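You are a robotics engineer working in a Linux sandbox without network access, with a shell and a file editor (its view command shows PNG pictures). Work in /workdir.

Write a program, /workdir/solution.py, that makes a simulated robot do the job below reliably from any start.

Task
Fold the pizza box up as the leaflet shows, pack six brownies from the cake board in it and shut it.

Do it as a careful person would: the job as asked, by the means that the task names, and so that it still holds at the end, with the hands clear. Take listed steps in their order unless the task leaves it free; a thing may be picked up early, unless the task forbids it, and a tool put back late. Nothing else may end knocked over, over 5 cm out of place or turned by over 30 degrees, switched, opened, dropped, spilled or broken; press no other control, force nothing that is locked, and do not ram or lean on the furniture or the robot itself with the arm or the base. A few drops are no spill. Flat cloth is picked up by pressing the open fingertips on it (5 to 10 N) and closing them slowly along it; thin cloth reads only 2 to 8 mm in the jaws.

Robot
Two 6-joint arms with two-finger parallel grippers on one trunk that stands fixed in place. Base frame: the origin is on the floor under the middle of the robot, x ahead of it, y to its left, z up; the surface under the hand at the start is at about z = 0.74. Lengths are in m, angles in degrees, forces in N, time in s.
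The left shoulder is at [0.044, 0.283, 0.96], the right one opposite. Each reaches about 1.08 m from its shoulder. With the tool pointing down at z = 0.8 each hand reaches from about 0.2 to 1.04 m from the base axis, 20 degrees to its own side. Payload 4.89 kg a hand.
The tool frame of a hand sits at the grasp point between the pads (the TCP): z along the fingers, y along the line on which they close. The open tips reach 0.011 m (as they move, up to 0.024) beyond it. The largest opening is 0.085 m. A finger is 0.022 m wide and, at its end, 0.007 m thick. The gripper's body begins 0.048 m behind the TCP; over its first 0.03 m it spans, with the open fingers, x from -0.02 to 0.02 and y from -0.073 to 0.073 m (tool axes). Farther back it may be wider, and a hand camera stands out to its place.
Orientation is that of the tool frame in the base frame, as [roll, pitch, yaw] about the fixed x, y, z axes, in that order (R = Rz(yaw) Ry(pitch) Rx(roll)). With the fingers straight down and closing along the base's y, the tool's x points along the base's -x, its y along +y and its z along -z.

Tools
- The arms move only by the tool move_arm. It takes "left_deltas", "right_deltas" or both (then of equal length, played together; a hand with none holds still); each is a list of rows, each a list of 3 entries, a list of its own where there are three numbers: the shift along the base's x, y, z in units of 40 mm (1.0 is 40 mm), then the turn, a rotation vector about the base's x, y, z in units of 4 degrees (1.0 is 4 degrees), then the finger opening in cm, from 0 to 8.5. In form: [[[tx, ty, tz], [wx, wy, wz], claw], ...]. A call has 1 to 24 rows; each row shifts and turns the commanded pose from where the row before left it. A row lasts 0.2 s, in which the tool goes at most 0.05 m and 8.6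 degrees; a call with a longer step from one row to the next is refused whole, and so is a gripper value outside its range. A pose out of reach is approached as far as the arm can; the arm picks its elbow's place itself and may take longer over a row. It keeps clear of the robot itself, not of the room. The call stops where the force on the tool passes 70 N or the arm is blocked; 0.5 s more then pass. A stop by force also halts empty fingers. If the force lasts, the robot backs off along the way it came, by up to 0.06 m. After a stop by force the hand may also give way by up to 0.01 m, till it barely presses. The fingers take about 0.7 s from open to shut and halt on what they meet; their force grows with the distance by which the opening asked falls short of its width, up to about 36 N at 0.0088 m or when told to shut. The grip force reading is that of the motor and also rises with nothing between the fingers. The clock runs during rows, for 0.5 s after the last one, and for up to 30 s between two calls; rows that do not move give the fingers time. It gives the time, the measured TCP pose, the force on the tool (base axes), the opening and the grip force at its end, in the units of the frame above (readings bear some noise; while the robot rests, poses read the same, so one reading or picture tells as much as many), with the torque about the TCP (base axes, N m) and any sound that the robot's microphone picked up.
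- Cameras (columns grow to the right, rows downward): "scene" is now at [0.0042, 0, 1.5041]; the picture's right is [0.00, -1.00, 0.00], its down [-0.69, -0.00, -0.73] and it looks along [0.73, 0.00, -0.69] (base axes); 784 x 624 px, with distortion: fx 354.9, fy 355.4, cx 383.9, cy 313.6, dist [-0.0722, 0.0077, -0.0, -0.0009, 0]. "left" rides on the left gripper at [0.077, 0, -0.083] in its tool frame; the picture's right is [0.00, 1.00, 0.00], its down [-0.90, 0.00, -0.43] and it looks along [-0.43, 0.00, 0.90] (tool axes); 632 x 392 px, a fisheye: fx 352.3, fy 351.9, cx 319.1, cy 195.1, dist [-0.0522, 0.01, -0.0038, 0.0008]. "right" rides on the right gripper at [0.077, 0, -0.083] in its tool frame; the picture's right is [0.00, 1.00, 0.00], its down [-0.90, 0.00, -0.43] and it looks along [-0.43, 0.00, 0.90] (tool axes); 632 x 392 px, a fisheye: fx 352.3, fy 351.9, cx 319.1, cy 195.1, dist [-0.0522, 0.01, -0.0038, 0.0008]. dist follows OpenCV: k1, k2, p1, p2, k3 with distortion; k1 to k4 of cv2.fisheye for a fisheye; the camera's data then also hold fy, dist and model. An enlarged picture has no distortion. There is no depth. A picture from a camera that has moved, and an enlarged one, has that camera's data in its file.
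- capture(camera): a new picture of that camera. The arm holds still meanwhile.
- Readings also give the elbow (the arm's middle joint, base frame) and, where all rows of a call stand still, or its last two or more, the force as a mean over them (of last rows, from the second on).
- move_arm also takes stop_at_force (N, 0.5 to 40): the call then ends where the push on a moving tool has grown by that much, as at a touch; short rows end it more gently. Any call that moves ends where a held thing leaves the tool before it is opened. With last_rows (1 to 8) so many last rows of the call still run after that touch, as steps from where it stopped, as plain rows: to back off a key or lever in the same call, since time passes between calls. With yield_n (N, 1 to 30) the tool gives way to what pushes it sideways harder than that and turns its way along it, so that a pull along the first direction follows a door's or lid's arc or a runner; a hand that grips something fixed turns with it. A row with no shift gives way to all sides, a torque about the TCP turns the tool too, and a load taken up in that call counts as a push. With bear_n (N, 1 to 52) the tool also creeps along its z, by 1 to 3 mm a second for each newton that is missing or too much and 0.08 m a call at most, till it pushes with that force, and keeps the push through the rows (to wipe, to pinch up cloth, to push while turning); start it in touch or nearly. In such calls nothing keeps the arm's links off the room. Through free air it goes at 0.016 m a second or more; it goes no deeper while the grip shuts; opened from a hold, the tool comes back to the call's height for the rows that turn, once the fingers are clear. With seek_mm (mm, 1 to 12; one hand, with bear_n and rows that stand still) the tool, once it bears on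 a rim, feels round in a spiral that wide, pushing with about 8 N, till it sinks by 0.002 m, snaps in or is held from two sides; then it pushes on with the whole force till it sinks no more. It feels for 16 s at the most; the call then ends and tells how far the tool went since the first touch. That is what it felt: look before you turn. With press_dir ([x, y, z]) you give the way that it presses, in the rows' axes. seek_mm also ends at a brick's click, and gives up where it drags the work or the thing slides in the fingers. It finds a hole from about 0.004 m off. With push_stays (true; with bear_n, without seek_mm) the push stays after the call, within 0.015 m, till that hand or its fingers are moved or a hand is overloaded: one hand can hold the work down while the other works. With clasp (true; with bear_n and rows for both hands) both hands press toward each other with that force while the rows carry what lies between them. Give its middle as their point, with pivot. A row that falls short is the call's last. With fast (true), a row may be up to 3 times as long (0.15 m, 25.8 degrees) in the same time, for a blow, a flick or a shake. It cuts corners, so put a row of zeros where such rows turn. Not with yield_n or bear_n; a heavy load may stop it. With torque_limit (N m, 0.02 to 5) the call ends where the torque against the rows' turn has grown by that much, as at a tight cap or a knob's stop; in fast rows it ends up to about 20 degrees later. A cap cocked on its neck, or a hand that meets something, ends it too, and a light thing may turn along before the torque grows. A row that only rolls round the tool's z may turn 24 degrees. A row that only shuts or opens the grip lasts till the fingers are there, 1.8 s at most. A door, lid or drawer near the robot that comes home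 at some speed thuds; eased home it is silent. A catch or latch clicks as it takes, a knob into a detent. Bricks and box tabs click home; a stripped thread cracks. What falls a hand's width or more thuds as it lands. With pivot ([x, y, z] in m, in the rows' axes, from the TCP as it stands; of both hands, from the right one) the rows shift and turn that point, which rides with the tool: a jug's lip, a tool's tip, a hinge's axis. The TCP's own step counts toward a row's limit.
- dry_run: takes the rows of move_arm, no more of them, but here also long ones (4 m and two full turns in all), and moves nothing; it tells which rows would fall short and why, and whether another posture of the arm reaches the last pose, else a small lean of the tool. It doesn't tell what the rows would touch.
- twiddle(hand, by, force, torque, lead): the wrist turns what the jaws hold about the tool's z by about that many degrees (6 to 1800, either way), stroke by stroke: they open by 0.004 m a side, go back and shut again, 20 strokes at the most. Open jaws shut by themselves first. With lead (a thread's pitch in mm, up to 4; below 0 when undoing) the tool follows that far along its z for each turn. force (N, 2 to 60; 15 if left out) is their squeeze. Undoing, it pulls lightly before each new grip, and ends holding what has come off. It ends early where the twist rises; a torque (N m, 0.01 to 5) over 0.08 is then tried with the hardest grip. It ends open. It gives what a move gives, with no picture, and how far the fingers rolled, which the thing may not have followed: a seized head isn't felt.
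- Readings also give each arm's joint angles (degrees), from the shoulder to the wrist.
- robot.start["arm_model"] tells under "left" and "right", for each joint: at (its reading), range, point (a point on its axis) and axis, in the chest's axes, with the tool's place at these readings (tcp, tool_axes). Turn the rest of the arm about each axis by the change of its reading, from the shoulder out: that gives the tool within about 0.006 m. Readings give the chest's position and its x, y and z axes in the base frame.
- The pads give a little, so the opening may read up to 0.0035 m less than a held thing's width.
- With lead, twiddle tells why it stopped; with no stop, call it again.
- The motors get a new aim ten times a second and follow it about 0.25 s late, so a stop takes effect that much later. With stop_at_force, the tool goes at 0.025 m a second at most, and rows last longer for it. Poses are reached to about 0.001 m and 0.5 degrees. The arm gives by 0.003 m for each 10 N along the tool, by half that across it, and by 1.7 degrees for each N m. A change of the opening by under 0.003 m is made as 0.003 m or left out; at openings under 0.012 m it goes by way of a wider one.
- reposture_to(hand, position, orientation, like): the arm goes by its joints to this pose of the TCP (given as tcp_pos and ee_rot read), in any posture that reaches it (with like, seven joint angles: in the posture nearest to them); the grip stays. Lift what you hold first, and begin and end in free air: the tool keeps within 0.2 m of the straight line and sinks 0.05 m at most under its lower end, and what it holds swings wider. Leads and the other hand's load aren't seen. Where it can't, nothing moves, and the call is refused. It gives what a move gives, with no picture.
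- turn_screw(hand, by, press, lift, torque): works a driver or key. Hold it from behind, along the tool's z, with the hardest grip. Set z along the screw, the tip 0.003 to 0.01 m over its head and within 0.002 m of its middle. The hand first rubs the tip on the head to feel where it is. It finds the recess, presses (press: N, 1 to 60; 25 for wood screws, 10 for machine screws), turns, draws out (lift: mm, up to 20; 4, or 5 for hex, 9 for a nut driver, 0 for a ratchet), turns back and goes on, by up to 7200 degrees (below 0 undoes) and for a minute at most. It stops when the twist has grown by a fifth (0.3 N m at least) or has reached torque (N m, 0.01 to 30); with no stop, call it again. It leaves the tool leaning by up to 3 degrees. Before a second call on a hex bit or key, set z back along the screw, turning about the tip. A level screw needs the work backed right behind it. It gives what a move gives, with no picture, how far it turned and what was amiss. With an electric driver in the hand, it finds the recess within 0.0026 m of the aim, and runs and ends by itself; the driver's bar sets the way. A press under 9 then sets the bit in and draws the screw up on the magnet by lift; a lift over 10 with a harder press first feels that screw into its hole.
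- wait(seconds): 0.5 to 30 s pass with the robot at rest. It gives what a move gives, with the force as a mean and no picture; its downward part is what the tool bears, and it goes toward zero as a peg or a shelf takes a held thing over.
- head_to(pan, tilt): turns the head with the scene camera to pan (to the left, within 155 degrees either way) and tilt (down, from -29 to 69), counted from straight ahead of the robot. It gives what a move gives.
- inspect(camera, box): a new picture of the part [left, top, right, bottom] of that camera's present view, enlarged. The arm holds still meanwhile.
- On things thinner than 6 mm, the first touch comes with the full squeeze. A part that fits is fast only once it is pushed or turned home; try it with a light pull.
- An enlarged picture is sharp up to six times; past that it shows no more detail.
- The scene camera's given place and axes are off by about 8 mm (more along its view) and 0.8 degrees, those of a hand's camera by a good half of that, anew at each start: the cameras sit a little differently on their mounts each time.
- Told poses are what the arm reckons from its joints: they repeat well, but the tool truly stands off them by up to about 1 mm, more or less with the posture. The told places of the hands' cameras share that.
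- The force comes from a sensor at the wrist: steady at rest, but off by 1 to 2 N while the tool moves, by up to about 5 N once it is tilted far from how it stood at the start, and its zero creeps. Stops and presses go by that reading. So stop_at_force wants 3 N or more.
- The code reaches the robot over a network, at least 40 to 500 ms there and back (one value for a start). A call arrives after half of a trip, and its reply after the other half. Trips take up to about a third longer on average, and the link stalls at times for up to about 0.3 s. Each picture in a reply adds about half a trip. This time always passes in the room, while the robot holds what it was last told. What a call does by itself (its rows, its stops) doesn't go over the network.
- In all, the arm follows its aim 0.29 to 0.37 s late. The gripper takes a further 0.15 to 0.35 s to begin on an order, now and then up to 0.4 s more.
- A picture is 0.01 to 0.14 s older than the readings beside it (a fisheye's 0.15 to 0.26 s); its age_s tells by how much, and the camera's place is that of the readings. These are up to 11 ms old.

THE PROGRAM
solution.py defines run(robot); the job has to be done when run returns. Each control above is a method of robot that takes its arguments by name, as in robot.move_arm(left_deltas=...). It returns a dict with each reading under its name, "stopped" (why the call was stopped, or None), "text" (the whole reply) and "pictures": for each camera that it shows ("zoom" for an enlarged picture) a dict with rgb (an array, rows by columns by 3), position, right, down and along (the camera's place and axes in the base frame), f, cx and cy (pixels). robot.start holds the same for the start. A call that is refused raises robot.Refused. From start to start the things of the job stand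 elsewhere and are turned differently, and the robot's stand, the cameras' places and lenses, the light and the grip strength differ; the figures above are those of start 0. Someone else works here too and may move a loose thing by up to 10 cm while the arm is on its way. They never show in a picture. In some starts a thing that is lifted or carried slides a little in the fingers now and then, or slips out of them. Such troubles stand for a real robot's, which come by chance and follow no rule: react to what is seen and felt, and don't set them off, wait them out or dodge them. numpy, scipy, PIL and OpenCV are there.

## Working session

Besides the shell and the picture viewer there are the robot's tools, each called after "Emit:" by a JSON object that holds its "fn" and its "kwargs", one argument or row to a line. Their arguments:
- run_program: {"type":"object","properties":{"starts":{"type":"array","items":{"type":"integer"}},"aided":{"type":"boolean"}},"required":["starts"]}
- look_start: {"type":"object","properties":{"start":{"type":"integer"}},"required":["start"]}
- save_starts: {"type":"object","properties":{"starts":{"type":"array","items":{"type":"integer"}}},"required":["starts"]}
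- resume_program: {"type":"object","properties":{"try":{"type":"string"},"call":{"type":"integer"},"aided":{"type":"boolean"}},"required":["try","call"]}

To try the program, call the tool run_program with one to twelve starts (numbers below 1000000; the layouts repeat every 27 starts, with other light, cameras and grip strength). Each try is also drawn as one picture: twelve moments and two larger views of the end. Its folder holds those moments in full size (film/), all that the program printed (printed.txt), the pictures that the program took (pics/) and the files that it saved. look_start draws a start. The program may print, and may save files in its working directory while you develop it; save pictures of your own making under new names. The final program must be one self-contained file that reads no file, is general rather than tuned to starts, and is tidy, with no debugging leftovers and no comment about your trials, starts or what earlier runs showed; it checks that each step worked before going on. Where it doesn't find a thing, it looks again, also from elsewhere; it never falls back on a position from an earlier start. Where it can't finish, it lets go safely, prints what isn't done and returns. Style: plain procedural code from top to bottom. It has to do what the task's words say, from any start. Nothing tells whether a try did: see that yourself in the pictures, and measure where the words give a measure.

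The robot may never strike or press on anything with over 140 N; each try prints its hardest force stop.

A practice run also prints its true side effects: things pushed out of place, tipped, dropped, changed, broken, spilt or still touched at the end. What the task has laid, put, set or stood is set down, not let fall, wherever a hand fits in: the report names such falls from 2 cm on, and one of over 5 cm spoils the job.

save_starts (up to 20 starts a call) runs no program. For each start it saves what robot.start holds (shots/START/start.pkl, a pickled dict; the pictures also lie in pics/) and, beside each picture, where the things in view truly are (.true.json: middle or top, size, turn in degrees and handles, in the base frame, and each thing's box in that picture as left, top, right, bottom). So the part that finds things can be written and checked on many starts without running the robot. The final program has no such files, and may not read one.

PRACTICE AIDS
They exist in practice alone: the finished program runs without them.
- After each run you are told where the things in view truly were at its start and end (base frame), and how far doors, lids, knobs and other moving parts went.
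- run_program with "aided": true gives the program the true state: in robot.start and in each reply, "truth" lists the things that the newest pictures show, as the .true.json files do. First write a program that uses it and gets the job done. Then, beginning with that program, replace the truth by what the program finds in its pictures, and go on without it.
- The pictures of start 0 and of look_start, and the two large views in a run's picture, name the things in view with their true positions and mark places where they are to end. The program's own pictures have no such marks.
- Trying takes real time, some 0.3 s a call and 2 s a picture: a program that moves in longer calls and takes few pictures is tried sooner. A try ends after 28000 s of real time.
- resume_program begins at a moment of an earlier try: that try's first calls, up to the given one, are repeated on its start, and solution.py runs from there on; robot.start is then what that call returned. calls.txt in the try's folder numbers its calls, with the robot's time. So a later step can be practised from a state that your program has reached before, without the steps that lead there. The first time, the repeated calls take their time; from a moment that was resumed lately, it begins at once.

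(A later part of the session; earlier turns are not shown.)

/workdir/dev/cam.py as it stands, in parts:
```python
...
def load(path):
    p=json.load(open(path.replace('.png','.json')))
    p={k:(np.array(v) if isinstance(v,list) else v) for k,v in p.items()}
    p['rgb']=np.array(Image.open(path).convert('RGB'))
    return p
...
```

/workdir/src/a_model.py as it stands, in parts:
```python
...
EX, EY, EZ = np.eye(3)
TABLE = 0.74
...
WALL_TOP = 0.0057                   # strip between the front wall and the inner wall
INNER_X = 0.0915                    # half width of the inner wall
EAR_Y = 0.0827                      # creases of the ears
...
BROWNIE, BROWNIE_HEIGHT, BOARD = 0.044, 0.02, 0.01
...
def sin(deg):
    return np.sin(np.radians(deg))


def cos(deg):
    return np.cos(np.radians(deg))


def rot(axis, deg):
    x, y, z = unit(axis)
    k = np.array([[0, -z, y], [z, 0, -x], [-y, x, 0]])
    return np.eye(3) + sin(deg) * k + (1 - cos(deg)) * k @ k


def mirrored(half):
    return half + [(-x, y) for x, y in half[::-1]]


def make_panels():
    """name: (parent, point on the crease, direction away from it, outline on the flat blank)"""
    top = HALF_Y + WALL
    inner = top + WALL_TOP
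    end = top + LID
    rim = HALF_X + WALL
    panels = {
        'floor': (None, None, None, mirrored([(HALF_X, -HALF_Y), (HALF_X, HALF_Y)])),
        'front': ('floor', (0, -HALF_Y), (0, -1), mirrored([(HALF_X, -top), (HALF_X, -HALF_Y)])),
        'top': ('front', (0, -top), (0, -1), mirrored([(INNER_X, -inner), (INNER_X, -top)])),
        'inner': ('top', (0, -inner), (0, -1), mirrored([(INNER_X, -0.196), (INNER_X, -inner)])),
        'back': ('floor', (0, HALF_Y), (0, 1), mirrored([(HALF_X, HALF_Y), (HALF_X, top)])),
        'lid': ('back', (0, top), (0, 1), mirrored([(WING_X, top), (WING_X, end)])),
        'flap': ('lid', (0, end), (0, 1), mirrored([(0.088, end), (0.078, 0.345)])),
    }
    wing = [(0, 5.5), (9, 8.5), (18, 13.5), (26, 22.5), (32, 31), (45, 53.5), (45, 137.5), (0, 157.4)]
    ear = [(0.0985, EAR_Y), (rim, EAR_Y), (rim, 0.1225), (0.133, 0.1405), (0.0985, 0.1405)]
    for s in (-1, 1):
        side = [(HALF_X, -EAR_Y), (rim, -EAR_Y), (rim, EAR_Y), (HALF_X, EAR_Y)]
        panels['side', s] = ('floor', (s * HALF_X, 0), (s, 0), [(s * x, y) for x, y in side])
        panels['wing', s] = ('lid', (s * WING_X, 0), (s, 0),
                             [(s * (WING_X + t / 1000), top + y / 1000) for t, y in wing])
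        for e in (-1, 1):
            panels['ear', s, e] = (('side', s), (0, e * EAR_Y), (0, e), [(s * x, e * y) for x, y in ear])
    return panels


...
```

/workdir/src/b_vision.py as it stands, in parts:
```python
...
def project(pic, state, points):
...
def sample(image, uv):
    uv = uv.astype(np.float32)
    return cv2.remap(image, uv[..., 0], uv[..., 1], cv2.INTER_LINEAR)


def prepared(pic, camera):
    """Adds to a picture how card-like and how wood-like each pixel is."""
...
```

View /workdir/all0.png

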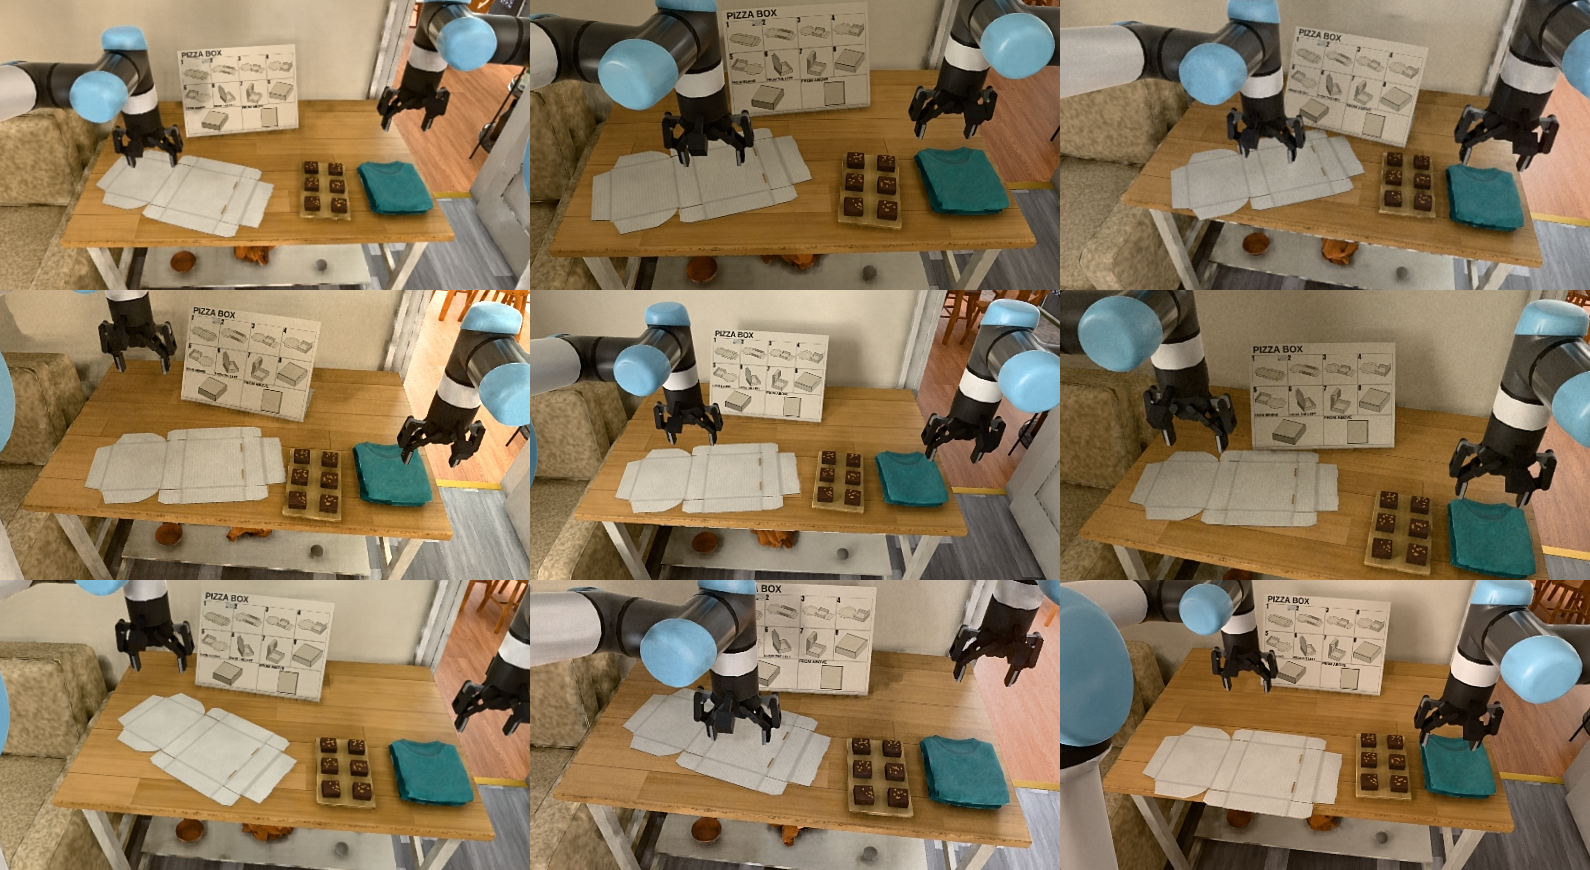

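```bash
cd /workdir && ls runs/044_start6 runs/044_start6/pics | head -80; cat runs/044_start6/log.txt | head -80; cat runs/044_start6/calls.txt | tail -5
```

```text
runs/044_start6:
calls.txt
film
film.png
log.txt
pics
printed.txt
solution.py

runs/044_start6/pics:
362_zoom.json
362_zoom.png
366_scene.json
366_scene.png
367_zoom.json
367_zoom.png
371_zoom.json
371_zoom.png
373_zoom.json
373_zoom.png
375_zoom.json
375_zoom.png
378_zoom.json
378_zoom.png
383_zoom.json
383_zoom.png
ZOOM  {'right lid wing': 87.3, 'lid': 62.7, 'right side': 89.1, 'lid flap': 64.6, 'right back ear': 92.1, 'right front ear': 89.6, 'wall top': 88.0, 'back wall': 90.5} [[0.701, 0.053, 0.741], -3.0, 0]
free left p [ 79.2   5.1 141.1] err [-0.1 -0.3 -0.7] F [ 0.9 -0.5 -0.8] w 0.0853 0.1  {'rlw': 87.3, 'l': 62.7, 'rs': 89.1, 'lf': 64.6, 'rbe': 92.1, 'rfe': 89.6, 'wt': 88.0, 'bw': 90.5, 'lfe': 89.6, 'box': ([1.0, -7.0, 1.0], -3.0, 0)}
free right p [-149.5 -129.7  160. ] err [0.5 0.3 0. ] F [-0.8 -0.2  0.5] w 0.0 14.9  {'rlw': 87.3, 'l': 62.7, 'rs': 89.1, 'lf': 64.6, 'rbe': 92.1, 'rfe': 89.6, 'wt': 88.0, 'bw': 90.5, 'lfe': 89.6, 'box': ([1.0, -7.0, 1.0], -3.0, 0)}
box [701.2  52.8 740. ] -3.056482270979626
level left p [ 0.4 -4.3 97. ] err [ 0.4 -0.2  0.3] F [1.3 2.  2. ] w 0.0853 0.1  {'l': 71.4, 'lf': 64.6, 'wt': 88.0, 'rlw': 87.5, 'llw': 87.6, 'iw': 91.2, 'fw': 89.5, 'bw': 90.5, 'box': ([-0.0, -1.0, 1.0], -3.0, 0)}
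level right p [-143.8 -130.2  160.3] err [0.7 0.4 0.3] F [ 0.  -0.2  0.4] w 0.0 14.4  {'l': 71.4, 'lf': 64.6, 'wt': 88.0, 'rlw': 87.5, 'llw': 87.6, 'iw': 91.2, 'fw': 89.5, 'bw': 90.5, 'box': ([-0.0, -1.0, 1.0], -3.0, 0)}
ZOOM  {'lid': 72.6, 'lid flap': 110.3, 'wall top': 88.0, 'inner wall': 91.2, 'front wall': 89.5, 'right front ear': 89.6, 'left front ear': 89.6, 'left lid wing': 87.6, 'right lid wing': 87.5, 'back wall': 89.9} [[0.702, 0.053, 0.741], -3.0, 0]
shoe left p [ 0.1 -4.7 96.7] err [ 0.1 -0.5  0. ] F [0.8 1.6 1.3] w 0.0853 0.0  {'l': 72.6, 'lf': 110.3, 'wt': 88.0, 'iw': 91.2, 'fw': 89.5, 'rfe': 89.6, 'lfe': 89.6, 'llw': 87.6, 'box': ([1.0, 0.0, 1.0], -3.0, 0)}
shoe right p [  1.  -86.1  97.9] err [ 0.9 -0.8  0.2] F [-0.1 -3.4  0.3] w 0.0 10.1  {'l': 72.6, 'lf': 110.3, 'wt': 88.0, 'iw': 91.2, 'fw': 89.5, 'rfe': 89.6, 'lfe': 89.6, 'llw': 87.6, 'box': ([1.0, 0.0, 1.0], -3.0, 0)}
ZOOM  {'lid': 83.6, 'wall top': 88.0, 'lid flap': 94.5, 'front wall': 89.5, 'inner wall': 91.2, 'right front ear': 89.6, 'left front ear': 89.6, 'left lid wing': 87.8, 'right lid wing': 87.7, 'back wall': 89.7} [[0.702, 0.053, 0.741], -3.0, 0]
dip left p [ 0.6 -7.9 79.8] err [0.6 0.8 1.2] F [1.1 2.7 5.7] w 0.0856 0.3  {'l': 83.6, 'wt': 88.0, 'lf': 94.6, 'fw': 89.5, 'iw': 91.2, 'rfe': 89.6, 'lfe': 89.6, 'rlw': 87.8, 'llw': 87.8, 'bw': 89.7, 'box': ([1.0, 0.0, 1.0], -3.0, 0)}
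dip right p [  0.7 -93.7  85.5] err [ 0.6 -1.3 -1. ] F [ 0.1 -3.2 -0.5] w 0.0 10.2  {'l': 83.6, 'wt': 88.0, 'lf': 94.6, 'fw': 89.5, 'iw': 91.2, 'rfe': 89.6, 'lfe': 89.6, 'rlw': 87.8, 'llw': 87.8, 'bw': 89.7, 'box': ([1.0, 0.0, 1.0], -3.0, 0)}
ZOOM  {'lid': 84.2, 'lid flap': 94.6, 'wall top': 88.0, 'inner wall': 91.2, 'front wall': 89.5, 'left lid wing': 87.8, 'right lid wing': 87.8, 'back wall': 90.3, 'left side': 89.3, 'right side': 89.1} [[0.702, 0.053, 0.741], -3.0, 0]
off left p [-0.1 -8.8 78.1] err [-0.2 -0.  -0.5] F [0.5 0.7 1.7] w 0.0853 0.0  {'l': 84.2, 'lf': 94.6, 'wt': 88.0, 'iw': 91.2, 'fw': 89.5, 'llw': 87.8, 'rlw': 87.8, 'bw': 90.3, 'ls': 89.3, 'rs': 89.1, 'box': ([1.0, 0.0, 1.0], -3.0, 0)}
off right p [ -49.8 -242.7  186.4] err [ 0.2 -0.3 -0.1] F [ 0.5 -0.8 -0.4] w 0.0 15.2  {'l': 84.2, 'lf': 94.6, 'wt': 88.0, 'iw': 91.2, 'fw': 89.5, 'llw': 87.8, 'rlw': 87.8, 'bw': 90.3, 'ls': 89.3, 'rs': 89.1, 'box': ([1.0, 0.0, 1.0], -3.0, 0)}
90 left p [ 0.1 -9.7 69.8] err [0.1 0.1 0.6] F [0.4 0.4 3.3] w 0.0853 0.4  {'l': 89.3, 'wt': 88.0, 'lf': 91.0, 'iw': 91.2, 'fw': 89.5, 'llw': 87.9, 'rlw': 87.9, 'bw': 90.5, 'ls': 89.3, 'rs': 89.2, 'box': ([1.0, 0.0, 1.0], -3.0, 0)}
[]
home left p [ 0.3 -9.8 65.7] err [0. 0. 0.] F [-2.   0.3 11.8] w 0.0856 0.0  {'l': 91.8, 'wt': 88.0, 'lf': 88.5, 'iw': 91.2, 'fw': 89.5, 'llw': 88.0, 'rlw': 88.0, 'bw': 90.5, 'ls': 89.5, 'rs': 89.5, 'box': ([1.0, 0.0, 1.0], -3.0, 0)}
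[]
ZOOM  {'lid': 91.8, 'wall top': 88.0, 'lid flap': 88.5, 'inner wall': 91.2, 'front wall': 89.5, 'left lid wing': 88.0, 'right lid wing': 88.0, 'back wall': 90.5, 'left side': 89.5, 'right side': 89.5} [[0.702, 0.053, 0.741], -3.0, 0]
  SHORT left 0.0049
ZOOM  {'lid': 91.8, 'wall top': 88.0, 'inner wall': 91.2, 'lid flap': 88.5, 'front wall': 89.5, 'left lid wing': 88.0, 'right lid wing': 88.0, 'back wall': 90.5, 'left side': 89.5} [[0.702, 0.053, 0.741], -3.0, 0]
end left p [ -0.2  -9.9 230.7] err [-0.3  0.1 -0.1] F [ 0.7  0.4 -0.3] w 0.0853 0.0  {'l': 91.8, 'wt': 88.0, 'iw': 91.2, 'lf': 88.5, 'fw': 89.5, 'llw': 88.0, 'rlw': 88.0, 'bw': 90.5, 'ls': 89.5, 'box': ([1.0, 0.0, 1.0], -3.0, 0)}
321 645.2 s inspect
322 646.6 s move_arm
323 648.4 s move_arm
324 659.2 s wait
325 659.5 s inspect
```

```bash
cd /workdir && python3 - <<'E'
s=open('src/a_model.py').read()
s=s.replace("mirrored([(INNER_X, -inner), (INNER_X, -top)])","mirrored([(0.0933, -inner), (0.0933, -top)])")
s=s.replace("INNER_X = 0.0915 ","INNER_X = 0.0922 ")
s=s.replace("mirrored([(0.088, end), (0.078, 0.345)])","mirrored([(0.0874, end), (0.0774, 0.345)])")
s=s.replace("wing = [(0, 5.5), (9, 8.5), (18, 13.5), (26, 22.5), (32, 31), (45, 53.5), (45, 137.5), (0, 157.4)]","wing = [(0, 4.7), (9.3, 7.7), (18.5, 12.9), (26.7, 22), (32.8, 30.5), (45.3, 53.3), (45.3, 137.8), (0, 157.8)]")
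s=s.replace("    ear = [(0.0985, EAR_Y), (rim, EAR_Y), (rim, 0.1225), (0.133, 0.1405), (0.0985, 0.1405)]\n","")
s=s.replace("        for e in (-1, 1):\n            panels['ear'","        for e, tip in ((-1, 0.143), (1, 0.141)):\n            ear = [(0.0985, EAR_Y), (0.1476, EAR_Y), (0.1476, 0.1255), (0.1325, tip), (0.0985, tip)]\n            panels['ear'")
open('src/a_model.py','w').write(s)
E
python3 dev/tv.py && python3 dev/to.py
```

```text
search 0.8s all 1.5s False True True
5 err mm [13.91 10.05] yaw -0.43 | 5 err mm [-0.24  1.02] yaw -0.20 | [array([ 2.93,  1.66,  8.5 ,  0.21, -0.09, -0.03]), array([ 2.68, -2.04, -7.17,  0.66, -0.16,  0.17])]
search 0.7s all 1.4s False True True
11 err mm [ 15.44 -11.4 ] yaw -1.18 | 11 err mm [-0.94  1.01] yaw -0.49 | [array([-0.39, -0.06,  5.53, -0.44,  0.21,  0.3 ]), array([-4.28, -0.78, -6.68,  0.54,  0.5 ,  0.55])]
search 0.6s all 1.4s False True True
13 err mm [14.99 -2.66] yaw 0.26 | 13 err mm [-0.97  0.26] yaw 0.05 | [array([  4.44,  -1.24, -11.79,   0.04,   0.14,   0.03]), array([-2.03, -3.27,  1.33,  0.83,  0.32, -0.12])]
search 0.7s all 1.4s True True True
15 err mm [11.72  6.29] yaw -0.64 | 15 err mm [-0.02  0.8 ] yaw -0.12 | [array([ 5.9 , -4.1 , -3.62,  0.41,  0.51,  0.08]), array([-7.09, -8.62, 21.04,  1.17, -0.71,  0.5 ])]
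search 0.8s all 1.6s True True True
17 err mm [ 2.5  -0.27] yaw 0.24 | 17 err mm [0.77 2.15] yaw 0.19 | [array([-1.39,  5.68, -6.8 , -0.11, -0.23,  0.13]), array([-3.44, -3.82, -4.27,  0.25, -0.06, -0.09])]
('ear', -1, -1) [-1.  0.] {'left': '-0.25/96', 'scene': '-0.25/40'}
('ear', -1, -1) [-0.76 -0.65] {'left': '1.25/45', 'scene': '1.23/16'}
('ear', -1, -1) [ 0. -1.] {'left': '0.39/72', 'scene': '0.41/31'}
('ear', -1, 1) [-1. -0.] {'left': '-0.27/120', 'scene': '-0.14/40'}
('ear', -1, 1) [-0.72  0.7 ] {'left': '0.86/60', 'scene': '0.84/20'}
('ear', -1, 1) [-0.  1.] {'left': '-0.06/72', 'scene': '0.06/26'}
('ear', -1, 1) [ 1. -0.] {'left': '-0.91/1'}
('ear', 1, -1) [-0. -1.] {'left': '0.29/66', 'scene': '0.35/32'}
('ear', 1, -1) [ 0.76 -0.65] {'left': '0.95/42', 'scene': '1.22/20'}
('ear', 1, -1) [ 1. -0.] {'left': '-0.28/90', 'scene': '-0.16/40'}
('ear', 1, 1) [0. 1.] {'left': '0.03/66', 'scene': '0.09/27'}
('ear', 1, 1) [0.72 0.7 ] {'left': '0.80/49', 'scene': '0.79/20'}
('ear', 1, 1) [1. 0.] {'left': '-0.29/92', 'scene': '-0.17/40'}
('side', -1) [-1. -0.] {'left': '-0.05/471', 'scene': '0.01/164'}
('side', 1) [ 0. -1.] {'left': '0.92/5', 'scene': '1.20/2'}
('side', 1) [0. 1.] {'scene': '0.19/2'}
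('side', 1) [1. 0.] {'left': '-0.13/372', 'scene': '0.02/134'}
('wing', -1) [-1. -0.] {'left': '0.16/168', 'scene': '0.09/84'}
('wing', -1) [-0.88 -0.48] {'left': '0.16/71', 'scene': '0.06/24'}
('wing', -1) [-0.81 -0.58] {'left': '0.13/24', 'scene': '0.12/8'}
('wing', -1) [-0.74 -0.67] {'left': '0.24/36', 'scene': '0.10/12'}
('wing', -1) [-0.49 -0.87] {'left': '0.69/16', 'scene': '0.41/7'}
('wing', -1) [-0.4   0.91] {'left': '0.11/116', 'scene': '0.17/48'}
('wing', -1) [-0.31 -0.95] {'scene': '0.46/3', 'left': '0.14/4'}
('wing', 1) [ 0.31 -0.95] {'scene': '0.24/1', 'left': '0.17/2'}
('wing', 1) [0.4  0.91] {'left': '0.19/139', 'scene': '0.10/48'}
('wing', 1) [ 0.49 -0.87] {'left': '0.27/10', 'scene': '0.43/7'}
('wing', 1) [ 0.74 -0.67] {'left': '0.23/33', 'scene': '0.13/12'}
('wing', 1) [ 0.81 -0.58] {'left': '0.07/22', 'scene': '0.04/8'}
('wing', 1) [ 0.88 -0.48] {'left': '0.09/66', 'scene': '-0.00/24'}
('wing', 1) [1. 0.] {'left': '0.18/237', 'scene': '0.17/84'}
back [0. 1.] {'scene': '0.18/3'}
flap [-0.98  0.22] {'left': '-0.16/124', 'scene': '-0.10/44'}
flap [0. 1.] {'left': '0.18/333', 'scene': '-0.02/152'}
flap [0.98 0.22] {'left': '-0.11/111', 'scene': '-0.18/44'}
front [ 0. -1.] {'left': '1.12/15', 'scene': '1.37/4'}
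inner [-1.  0.] {'left': '0.59/102', 'scene': '0.43/48'}
inner [ 0. -1.] {'left': '-0.11/433', 'scene': '-0.33/178'}
inner [1. 0.] {'left': '0.06/102', 'scene': '0.26/52'}
lid [-1.  0.] {'left': '1.24/16', 'scene': '1.48/6'}
lid [0. 1.] {'left': '0.23/32', 'scene': '0.16/9'}
lid [1. 0.] {'left': '0.75/24', 'scene': '0.60/10'}
top [-1.  0.] {'left': '0.11/1', 'scene': '0.93/1'}
top [ 0. -1.] {'left': '-0.29/1'}
top [1. 0.] {'left': '-0.04/3'}
```

```bash
cd /workdir && python3 - <<'E'
import pickle,numpy as np,cv2
ims=[]
for s in (5,11,13,15,17):
    D=pickle.load(open('runs/045_start%d/D.pkl'%s,'rb')); print(D['board']['rgb'].shape, D['board']['f'],D['zoom']['rgb'].shape,D['zoom']['f'])
    ims.append(cv2.resize(D['board']['rgb'],(520,416)))
    if s==5: print([t for t in D['truth2'] if t['name'] in('brownie','cake board')][:3])
im=cv2.imread('runs/044_start6/pics/362_zoom.png')[...,::-1]; ims.append(cv2.resize(im,(520,416)))
cv2.imwrite('o.jpg',np.vstack([np.hstack(ims[:3]),np.hstack(ims[3:])])[...,::-1])
E
```

```text
(630, 784, 3) 2012.0 (630, 784, 3) 1315.0
[{'name': 'brownie', 'centre': [0.802, -0.085, 0.76], 'size': [0.044, 0.044, 0.02], 'yaw': -91.0, 'tilt': 0, 'foot_top_z': [0.75, 0.77]}, {'name': 'brownie', 'centre': [0.642, -0.083, 0.76], 'size': [0.044, 0.044, 0.02], 'yaw': -93.0, 'tilt': 0, 'foot_top_z': [0.75, 0.77]}, {'name': 'brownie', 'centre': [0.722, -0.084, 0.76], 'size': [0.044, 0.044, 0.02], 'yaw': -91.0, 'tilt': 0, 'foot_top_z': [0.75, 0.77]}]
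(630, 784, 3) 2202.6 (630, 784, 3) 1315.4
(630, 784, 3) 2141.0 (630, 784, 3) 1260.0
(630, 784, 3) 2036.3 (630, 784, 3) 1267.7
(630, 784, 3) 2047.5 (630, 784, 3) 1260.8
```

View /workdir/o.jpg

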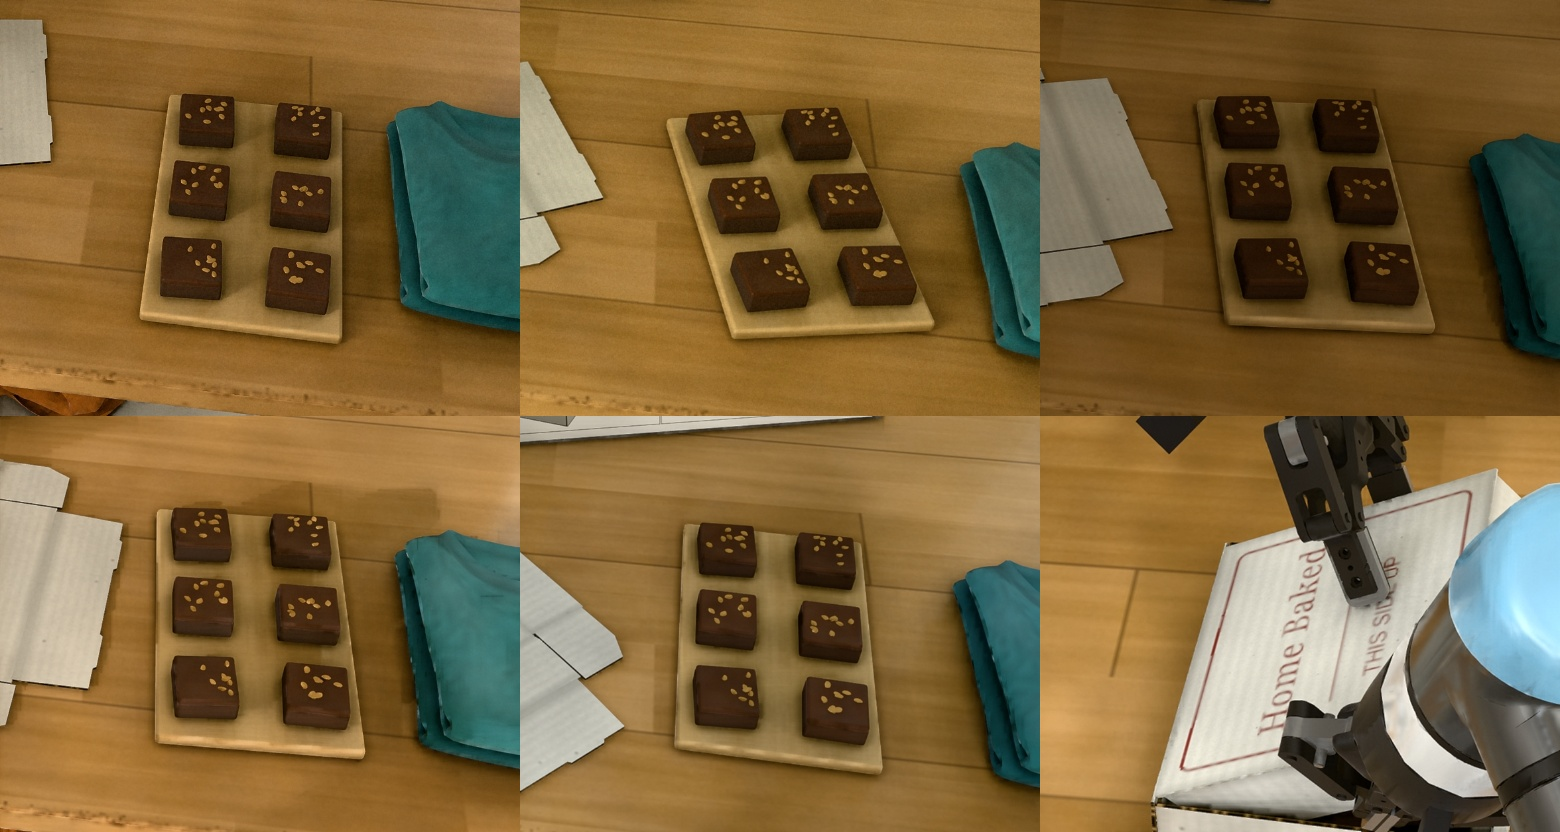

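```bash
cd /workdir && python3 - <<'E'
s=open('src/a_model.py').read()
s=s.replace("(INNER_X, -0.196)","(INNER_X, -0.195)").replace("(0.0774, 0.345)","(0.0774, 0.346)")
s=s.replace("wing = [(0, 4.7), (9.3, 7.7), (18.5, 12.9), (26.7, 22), (32.8, 30.5), (45.3, 53.3), (45.3, 137.8), (0, 157.8)]","wing = [(0, 5.5), (9.5, 8.5), (18.5, 13.7), (26.7, 23), (33, 31.5), (45.5, 54.3), (45.5, 139), (0, 159)]\n    ear = [(0.0985, EAR_Y), (0.1474, EAR_Y), (0.1474, 0.127), (0.133, 0.142), (0.0985, 0.142)]")
s=s.replace("        for e, tip in ((-1, 0.143), (1, 0.141)):\n            ear = [(0.0985, EAR_Y), (0.1476, EAR_Y), (0.1476, 0.1255), (0.1325, tip), (0.0985, tip)]\n","        for e in (-1, 1):\n")
open('src/a_model.py','w').write(s)
s=open('src/b_vision.py').read()
s+='''

def brownie_mask(pic):
    """Pixels that are as dark and as reddish as cake, judged against the wood of the table."""
    rgb = cv2.GaussianBlur(pic['rgb'].astype(np.float32), (0, 0), 1.0)
    red, green, blue = cv2.split(rgb / np.median(rgb[pic['wood'] > 0], 0))
    dark = (green < 0.33) | (green < 0.58) & (green < 0.88 * red)
    return (dark & (green < 1.15 * red) & (blue < 1.9 * red + 0.1)).astype(np.uint8)


def fit_brownie(pic, state, contour, base):
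    """Fits a block with rounded edges that stands at the height base to a dark patch.

    Returns its x, y and turn, and how far its outline is from that of the patch.
    """
    ways = np.array([(cos(a), sin(a)) for a in range(0, 360, 10)]).T
    extent = (contour @ ways).max(0) + 0.5
    radius = 0.002
    half = BROWNIE / 2 - radius
    corners = np.array([(x, y, z) for x in (-half, half) for y in (-half, half)
                        for z in (radius, BROWNIE_HEIGHT - radius)])

    def misses(p):
        room = corners @ rot(EZ, p[2]).T + [p[0], p[1], base]
        pixel = np.linalg.norm(room[0] - pic['position']) / pic['f']
        return ((project(pic, state, room) @ ways).max(0) - extent) * pixel + radius

    best = min((least_squares(misses, [0.75, 0, yaw], x_scale=[1, 1, 2000]) for yaw in (-25, 25)),
               key=lambda result: result.cost)
    return best.x, np.sqrt(np.mean(best.fun ** 2))


def single_brownies(pic, state):
    """Place of the underside and turn of each brownie that stands by itself in the picture."""
    size = BROWNIE * pic['f'] / 1.05
    kernel = np.ones((max(1, int(size / 15)),) * 2, np.uint8)
    mask = cv2.morphologyEx(brownie_mask(pic), cv2.MORPH_OPEN, kernel)
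    brownies = []
    for contour in cv2.findContours(mask, cv2.RETR_EXTERNAL, cv2.CHAIN_APPROX_SIMPLE)[0]:
        area = cv2.contourArea(cv2.convexHull(contour))
        if not 0.5 < area / size ** 2 < 2 or cv2.contourArea(contour) < 0.75 * area:
            continue
        (x, y, yaw), miss = fit_brownie(pic, state, contour[:, 0], TABLE + BOARD)
        if miss < 0.0012 + 1 / pic['f']:
            brownies.append((np.array([x, y, TABLE + BOARD]), (yaw + 45) % 90 - 45, miss))
    return brownies
'''
open('src/b_vision.py','w').write(s)
E
cat > dev/tb.py <<'E'
exec(open('/workdir/dev/tv.py').read().split("if __name__")[0])
OUT=pickle.load(open('/tmp/cal.pkl','rb')); ims=[]
for s in (5,11,13,15,17):
    D=pickle.load(open('/workdir/runs/045_start%d/D.pkl'%s,'rb')); st=OUT[s]
    T=[t for t in D['truth2'] if t['name']=='brownie']
    for k in ('scene','board'):
        p=prepared(D[k],'scene'); t=time.time(); L=single_brownies(p,st); print(s,k,len(L),'%.2fs'%(time.time()-t))
        ims.append(cv2.resize(brownie_mask(p)*255,(392,312)))
        for q,yaw,m in L:
            b=min(T,key=lambda t:np.linalg.norm(t['centre'][:2]-q[:2])) if T else None
            if k=='board' or np.linalg.norm(b['centre'][:2]-q[:2])>0.01: print('   ',1000*(q[:2]-b['centre'][:2]),'%.1f'%((yaw-b['yaw']+45)%90-45),'%.2f'%(m*1000))
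        if k=='board':
            rgb=cv2.blur(p['rgb'].astype(np.float32),(5,5)); w=np.median(rgb[p['wood']>0],0)
            for q,yaw,m in L[:2]:
                for off in (0,-0.06):
                    ring=np.array([(x,y,0) for x,y in ((-0.028,-0.015),(-0.028,0),(-0.028,0.015),(0,0.03),(0,-0.03),(-0.015,0.03),(-0.015,-0.03))])@rot(EZ,yaw).T+q+[off*1.5,0,0]
                    c=sample(rgb,project(p,st,ring)[None])[0]/w; print('      ring',off,c[:,2]/c[:,0],c[:,1]/c[:,0])
cv2.imwrite('/workdir/o.jpg',np.vstack([np.hstack(ims[::2]),np.hstack(ims[1::2])]))
E
python3 dev/tv.py | grep err | cut -c1-100; python3 dev/tb.py
```

```text
5 err mm [14.11  9.06] yaw -0.45 | 5 err mm [-0.06  0.07] yaw -0.20 | [array([ 2.7 ,  1.7 ,  8.39,  
11 err mm [ 15.85 -12.31] yaw -1.20 | 11 err mm [-0.57  0.1 ] yaw -0.50 | [array([-0.44,  0.04,  5.4
13 err mm [15.23 -3.68] yaw 0.23 | 13 err mm [-0.68 -0.68] yaw 0.07 | [array([  4.25,  -1.14, -11.83
15 err mm [11.61  5.31] yaw -0.66 | 15 err mm [-0.09 -0.14] yaw -0.12 | [array([ 5.6 , -4.18, -3.7 ,
17 err mm [ 1.8  -0.96] yaw 0.23 | 17 err mm [0.09 1.46] yaw 0.20 | [array([-1.71,  5.44, -6.79, -0.
5 scene 2 0.44s
    [-152.64  285.42] -18.6 2.43
5 board 3 0.12s
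    [-0.42  0.49] 0.3 0.67
    [-0.37  0.6 ] 0.7 0.55
    [-0.34  0.35] 0.4 0.69
      ring 0 [1.22 1.07 1.02 1.02 1.22 1.1  1.46] [1.09 1.06 1.06 1.06 1.1  1.06 1.12]
      ring -0.06 [1.58 1.55 1.49 1.31 1.29 1.35 1.53] [1.12 1.11 1.11 1.09 1.09 1.08 1.13]
      ring 0 [1.06 0.93 0.84 1.01 1.28 1.03 1.45] [1.06 1.03 1.02 1.06 1.1  1.06 1.12]
      ring -0.06 [1.18 1.01 1.05 1.06 1.3  1.15 1.46] [1.09 1.06 1.06 1.05 1.11 1.07 1.12]
11 scene 1 0.12s
    [-226.38  351.6 ] -40.2 2.89
11 board 4 0.11s
    [-1.65  0.27] -0.3 0.92
    [-3.08  0.17] -0.2 0.62
    [-2.81 -0.58] -2.6 0.91
    [-2.95  0.82] -0.8 0.51
      ring 0 [1.48 1.32 1.29 0.83 0.5  1.24 1.19] [1.11 1.09 1.08 1.04 0.84 1.08 1.07]
      ring -0.06 [0.95 1.02 0.96 0.97 0.96 1.05 0.92] [0.98 1.   0.99 0.98 0.99 1.   0.97]
      ring 0 [1.3  1.09 1.09 0.82 0.52 1.21 1.33] [1.1  1.07 1.06 1.04 0.81 1.07 1.1 ]
      ring -0.06 [1.56 1.43 1.53 0.85 0.61 1.43 1.2 ] [1.12 1.1  1.11 1.04 0.81 1.1  1.08]
13 scene 7 0.16s
    [-212.45  344.22] -28.2 2.30
13 board 6 0.08s
    [-1.41  0.17] -0.0 0.52
    [-1.56 -0.4 ] 0.0 0.57
    [-1.9   0.46] 0.1 0.48
    [-2.  0.] -0.7 0.54
    [-1.14 -0.16] 0.2 0.39
    [-1.3  0.3] -0.5 0.46
      ring 0 [1.72 1.54 1.42 1.05 1.39 1.27 1.6 ] [1.13 1.11 1.09 1.07 1.08 1.08 1.12]
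      ring -0.06 [1.03 1.03 1.04 1.06 0.99 0.93 0.83] [0.99 0.99 1.   1.   0.99 0.99 0.97]
      ring 0 [1.14 1.15 1.35 1.2  0.94 1.31 1.28] [1.06 1.06 1.08 1.07 1.06 1.09 1.08]
      ring -0.06 [0.85 0.83 0.98 0.94 1.   0.93 1.07] [0.98 0.98 0.98 0.98 1.   0.98 1.01]
15 scene 7 0.24s
    [-167.38  312.12] -21.2 2.50
15 board 3 0.12s
    [2.16 0.16] -0.7 1.09
    [ 0.86 -0.13] -0.9 0.63
    [0.69 0.22] 0.1 0.46
      ring 0 [1.4  1.24 1.22 0.99 1.15 1.27 1.32] [1.1  1.07 1.07 1.05 1.08 1.08 1.1 ]
      ring -0.06 [ nan  nan  nan 1.03 0.84 0.98 0.88] [ nan  nan  nan 0.99 0.96 0.99 0.97]
      ring 0 [1.23 0.73 0.73 0.92 1.14 0.91 1.33] [1.09 1.   0.99 1.03 1.09 1.03 1.11]
      ring -0.06 [1.42 1.59 1.35 1.28 1.07 1.41 1.49] [1.09 1.12 1.08 1.08 1.07 1.1  1.12]
17 scene 1 0.34s
    [-183.44  321.87] -20.3 2.11
17 board 6 0.08s
    [-1.22  1.74] -0.8 0.83
    [-1.69  1.2 ] 0.0 0.88
    [-1.37  2.15] -0.6 0.73
    [-1.93  1.76] 0.2 0.83
    [-1.19  1.56] -0.2 0.56
    [-1.72  1.27] -0.2 0.62
      ring 0 [1.27 1.16 1.2  1.12 1.3  1.19 1.36] [1.09 1.07 1.07 1.07 1.1  1.08 1.1 ]
      ring -0.06 [ nan  nan  nan 0.87 1.01 0.86  nan] [ nan  nan  nan 0.97 0.99 0.97  nan]
      ring 0 [1.19 1.25 1.33 1.31 1.06 1.3  1.27] [1.07 1.08 1.09 1.09 1.07 1.09 1.09]
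      ring -0.06 [nan nan nan 1.  0.8 0.9 0.8] [ nan  nan  nan 0.99 0.96 0.98 0.96]/workdir/dev/tb.py:17: RuntimeWarning: invalid value encountered in divide
  c=sample(rgb,project(p,st,ring)[None])[0]/w; print('      ring',off,c[:,2]/c[:,0],c[:,1]/c[:,0])
```

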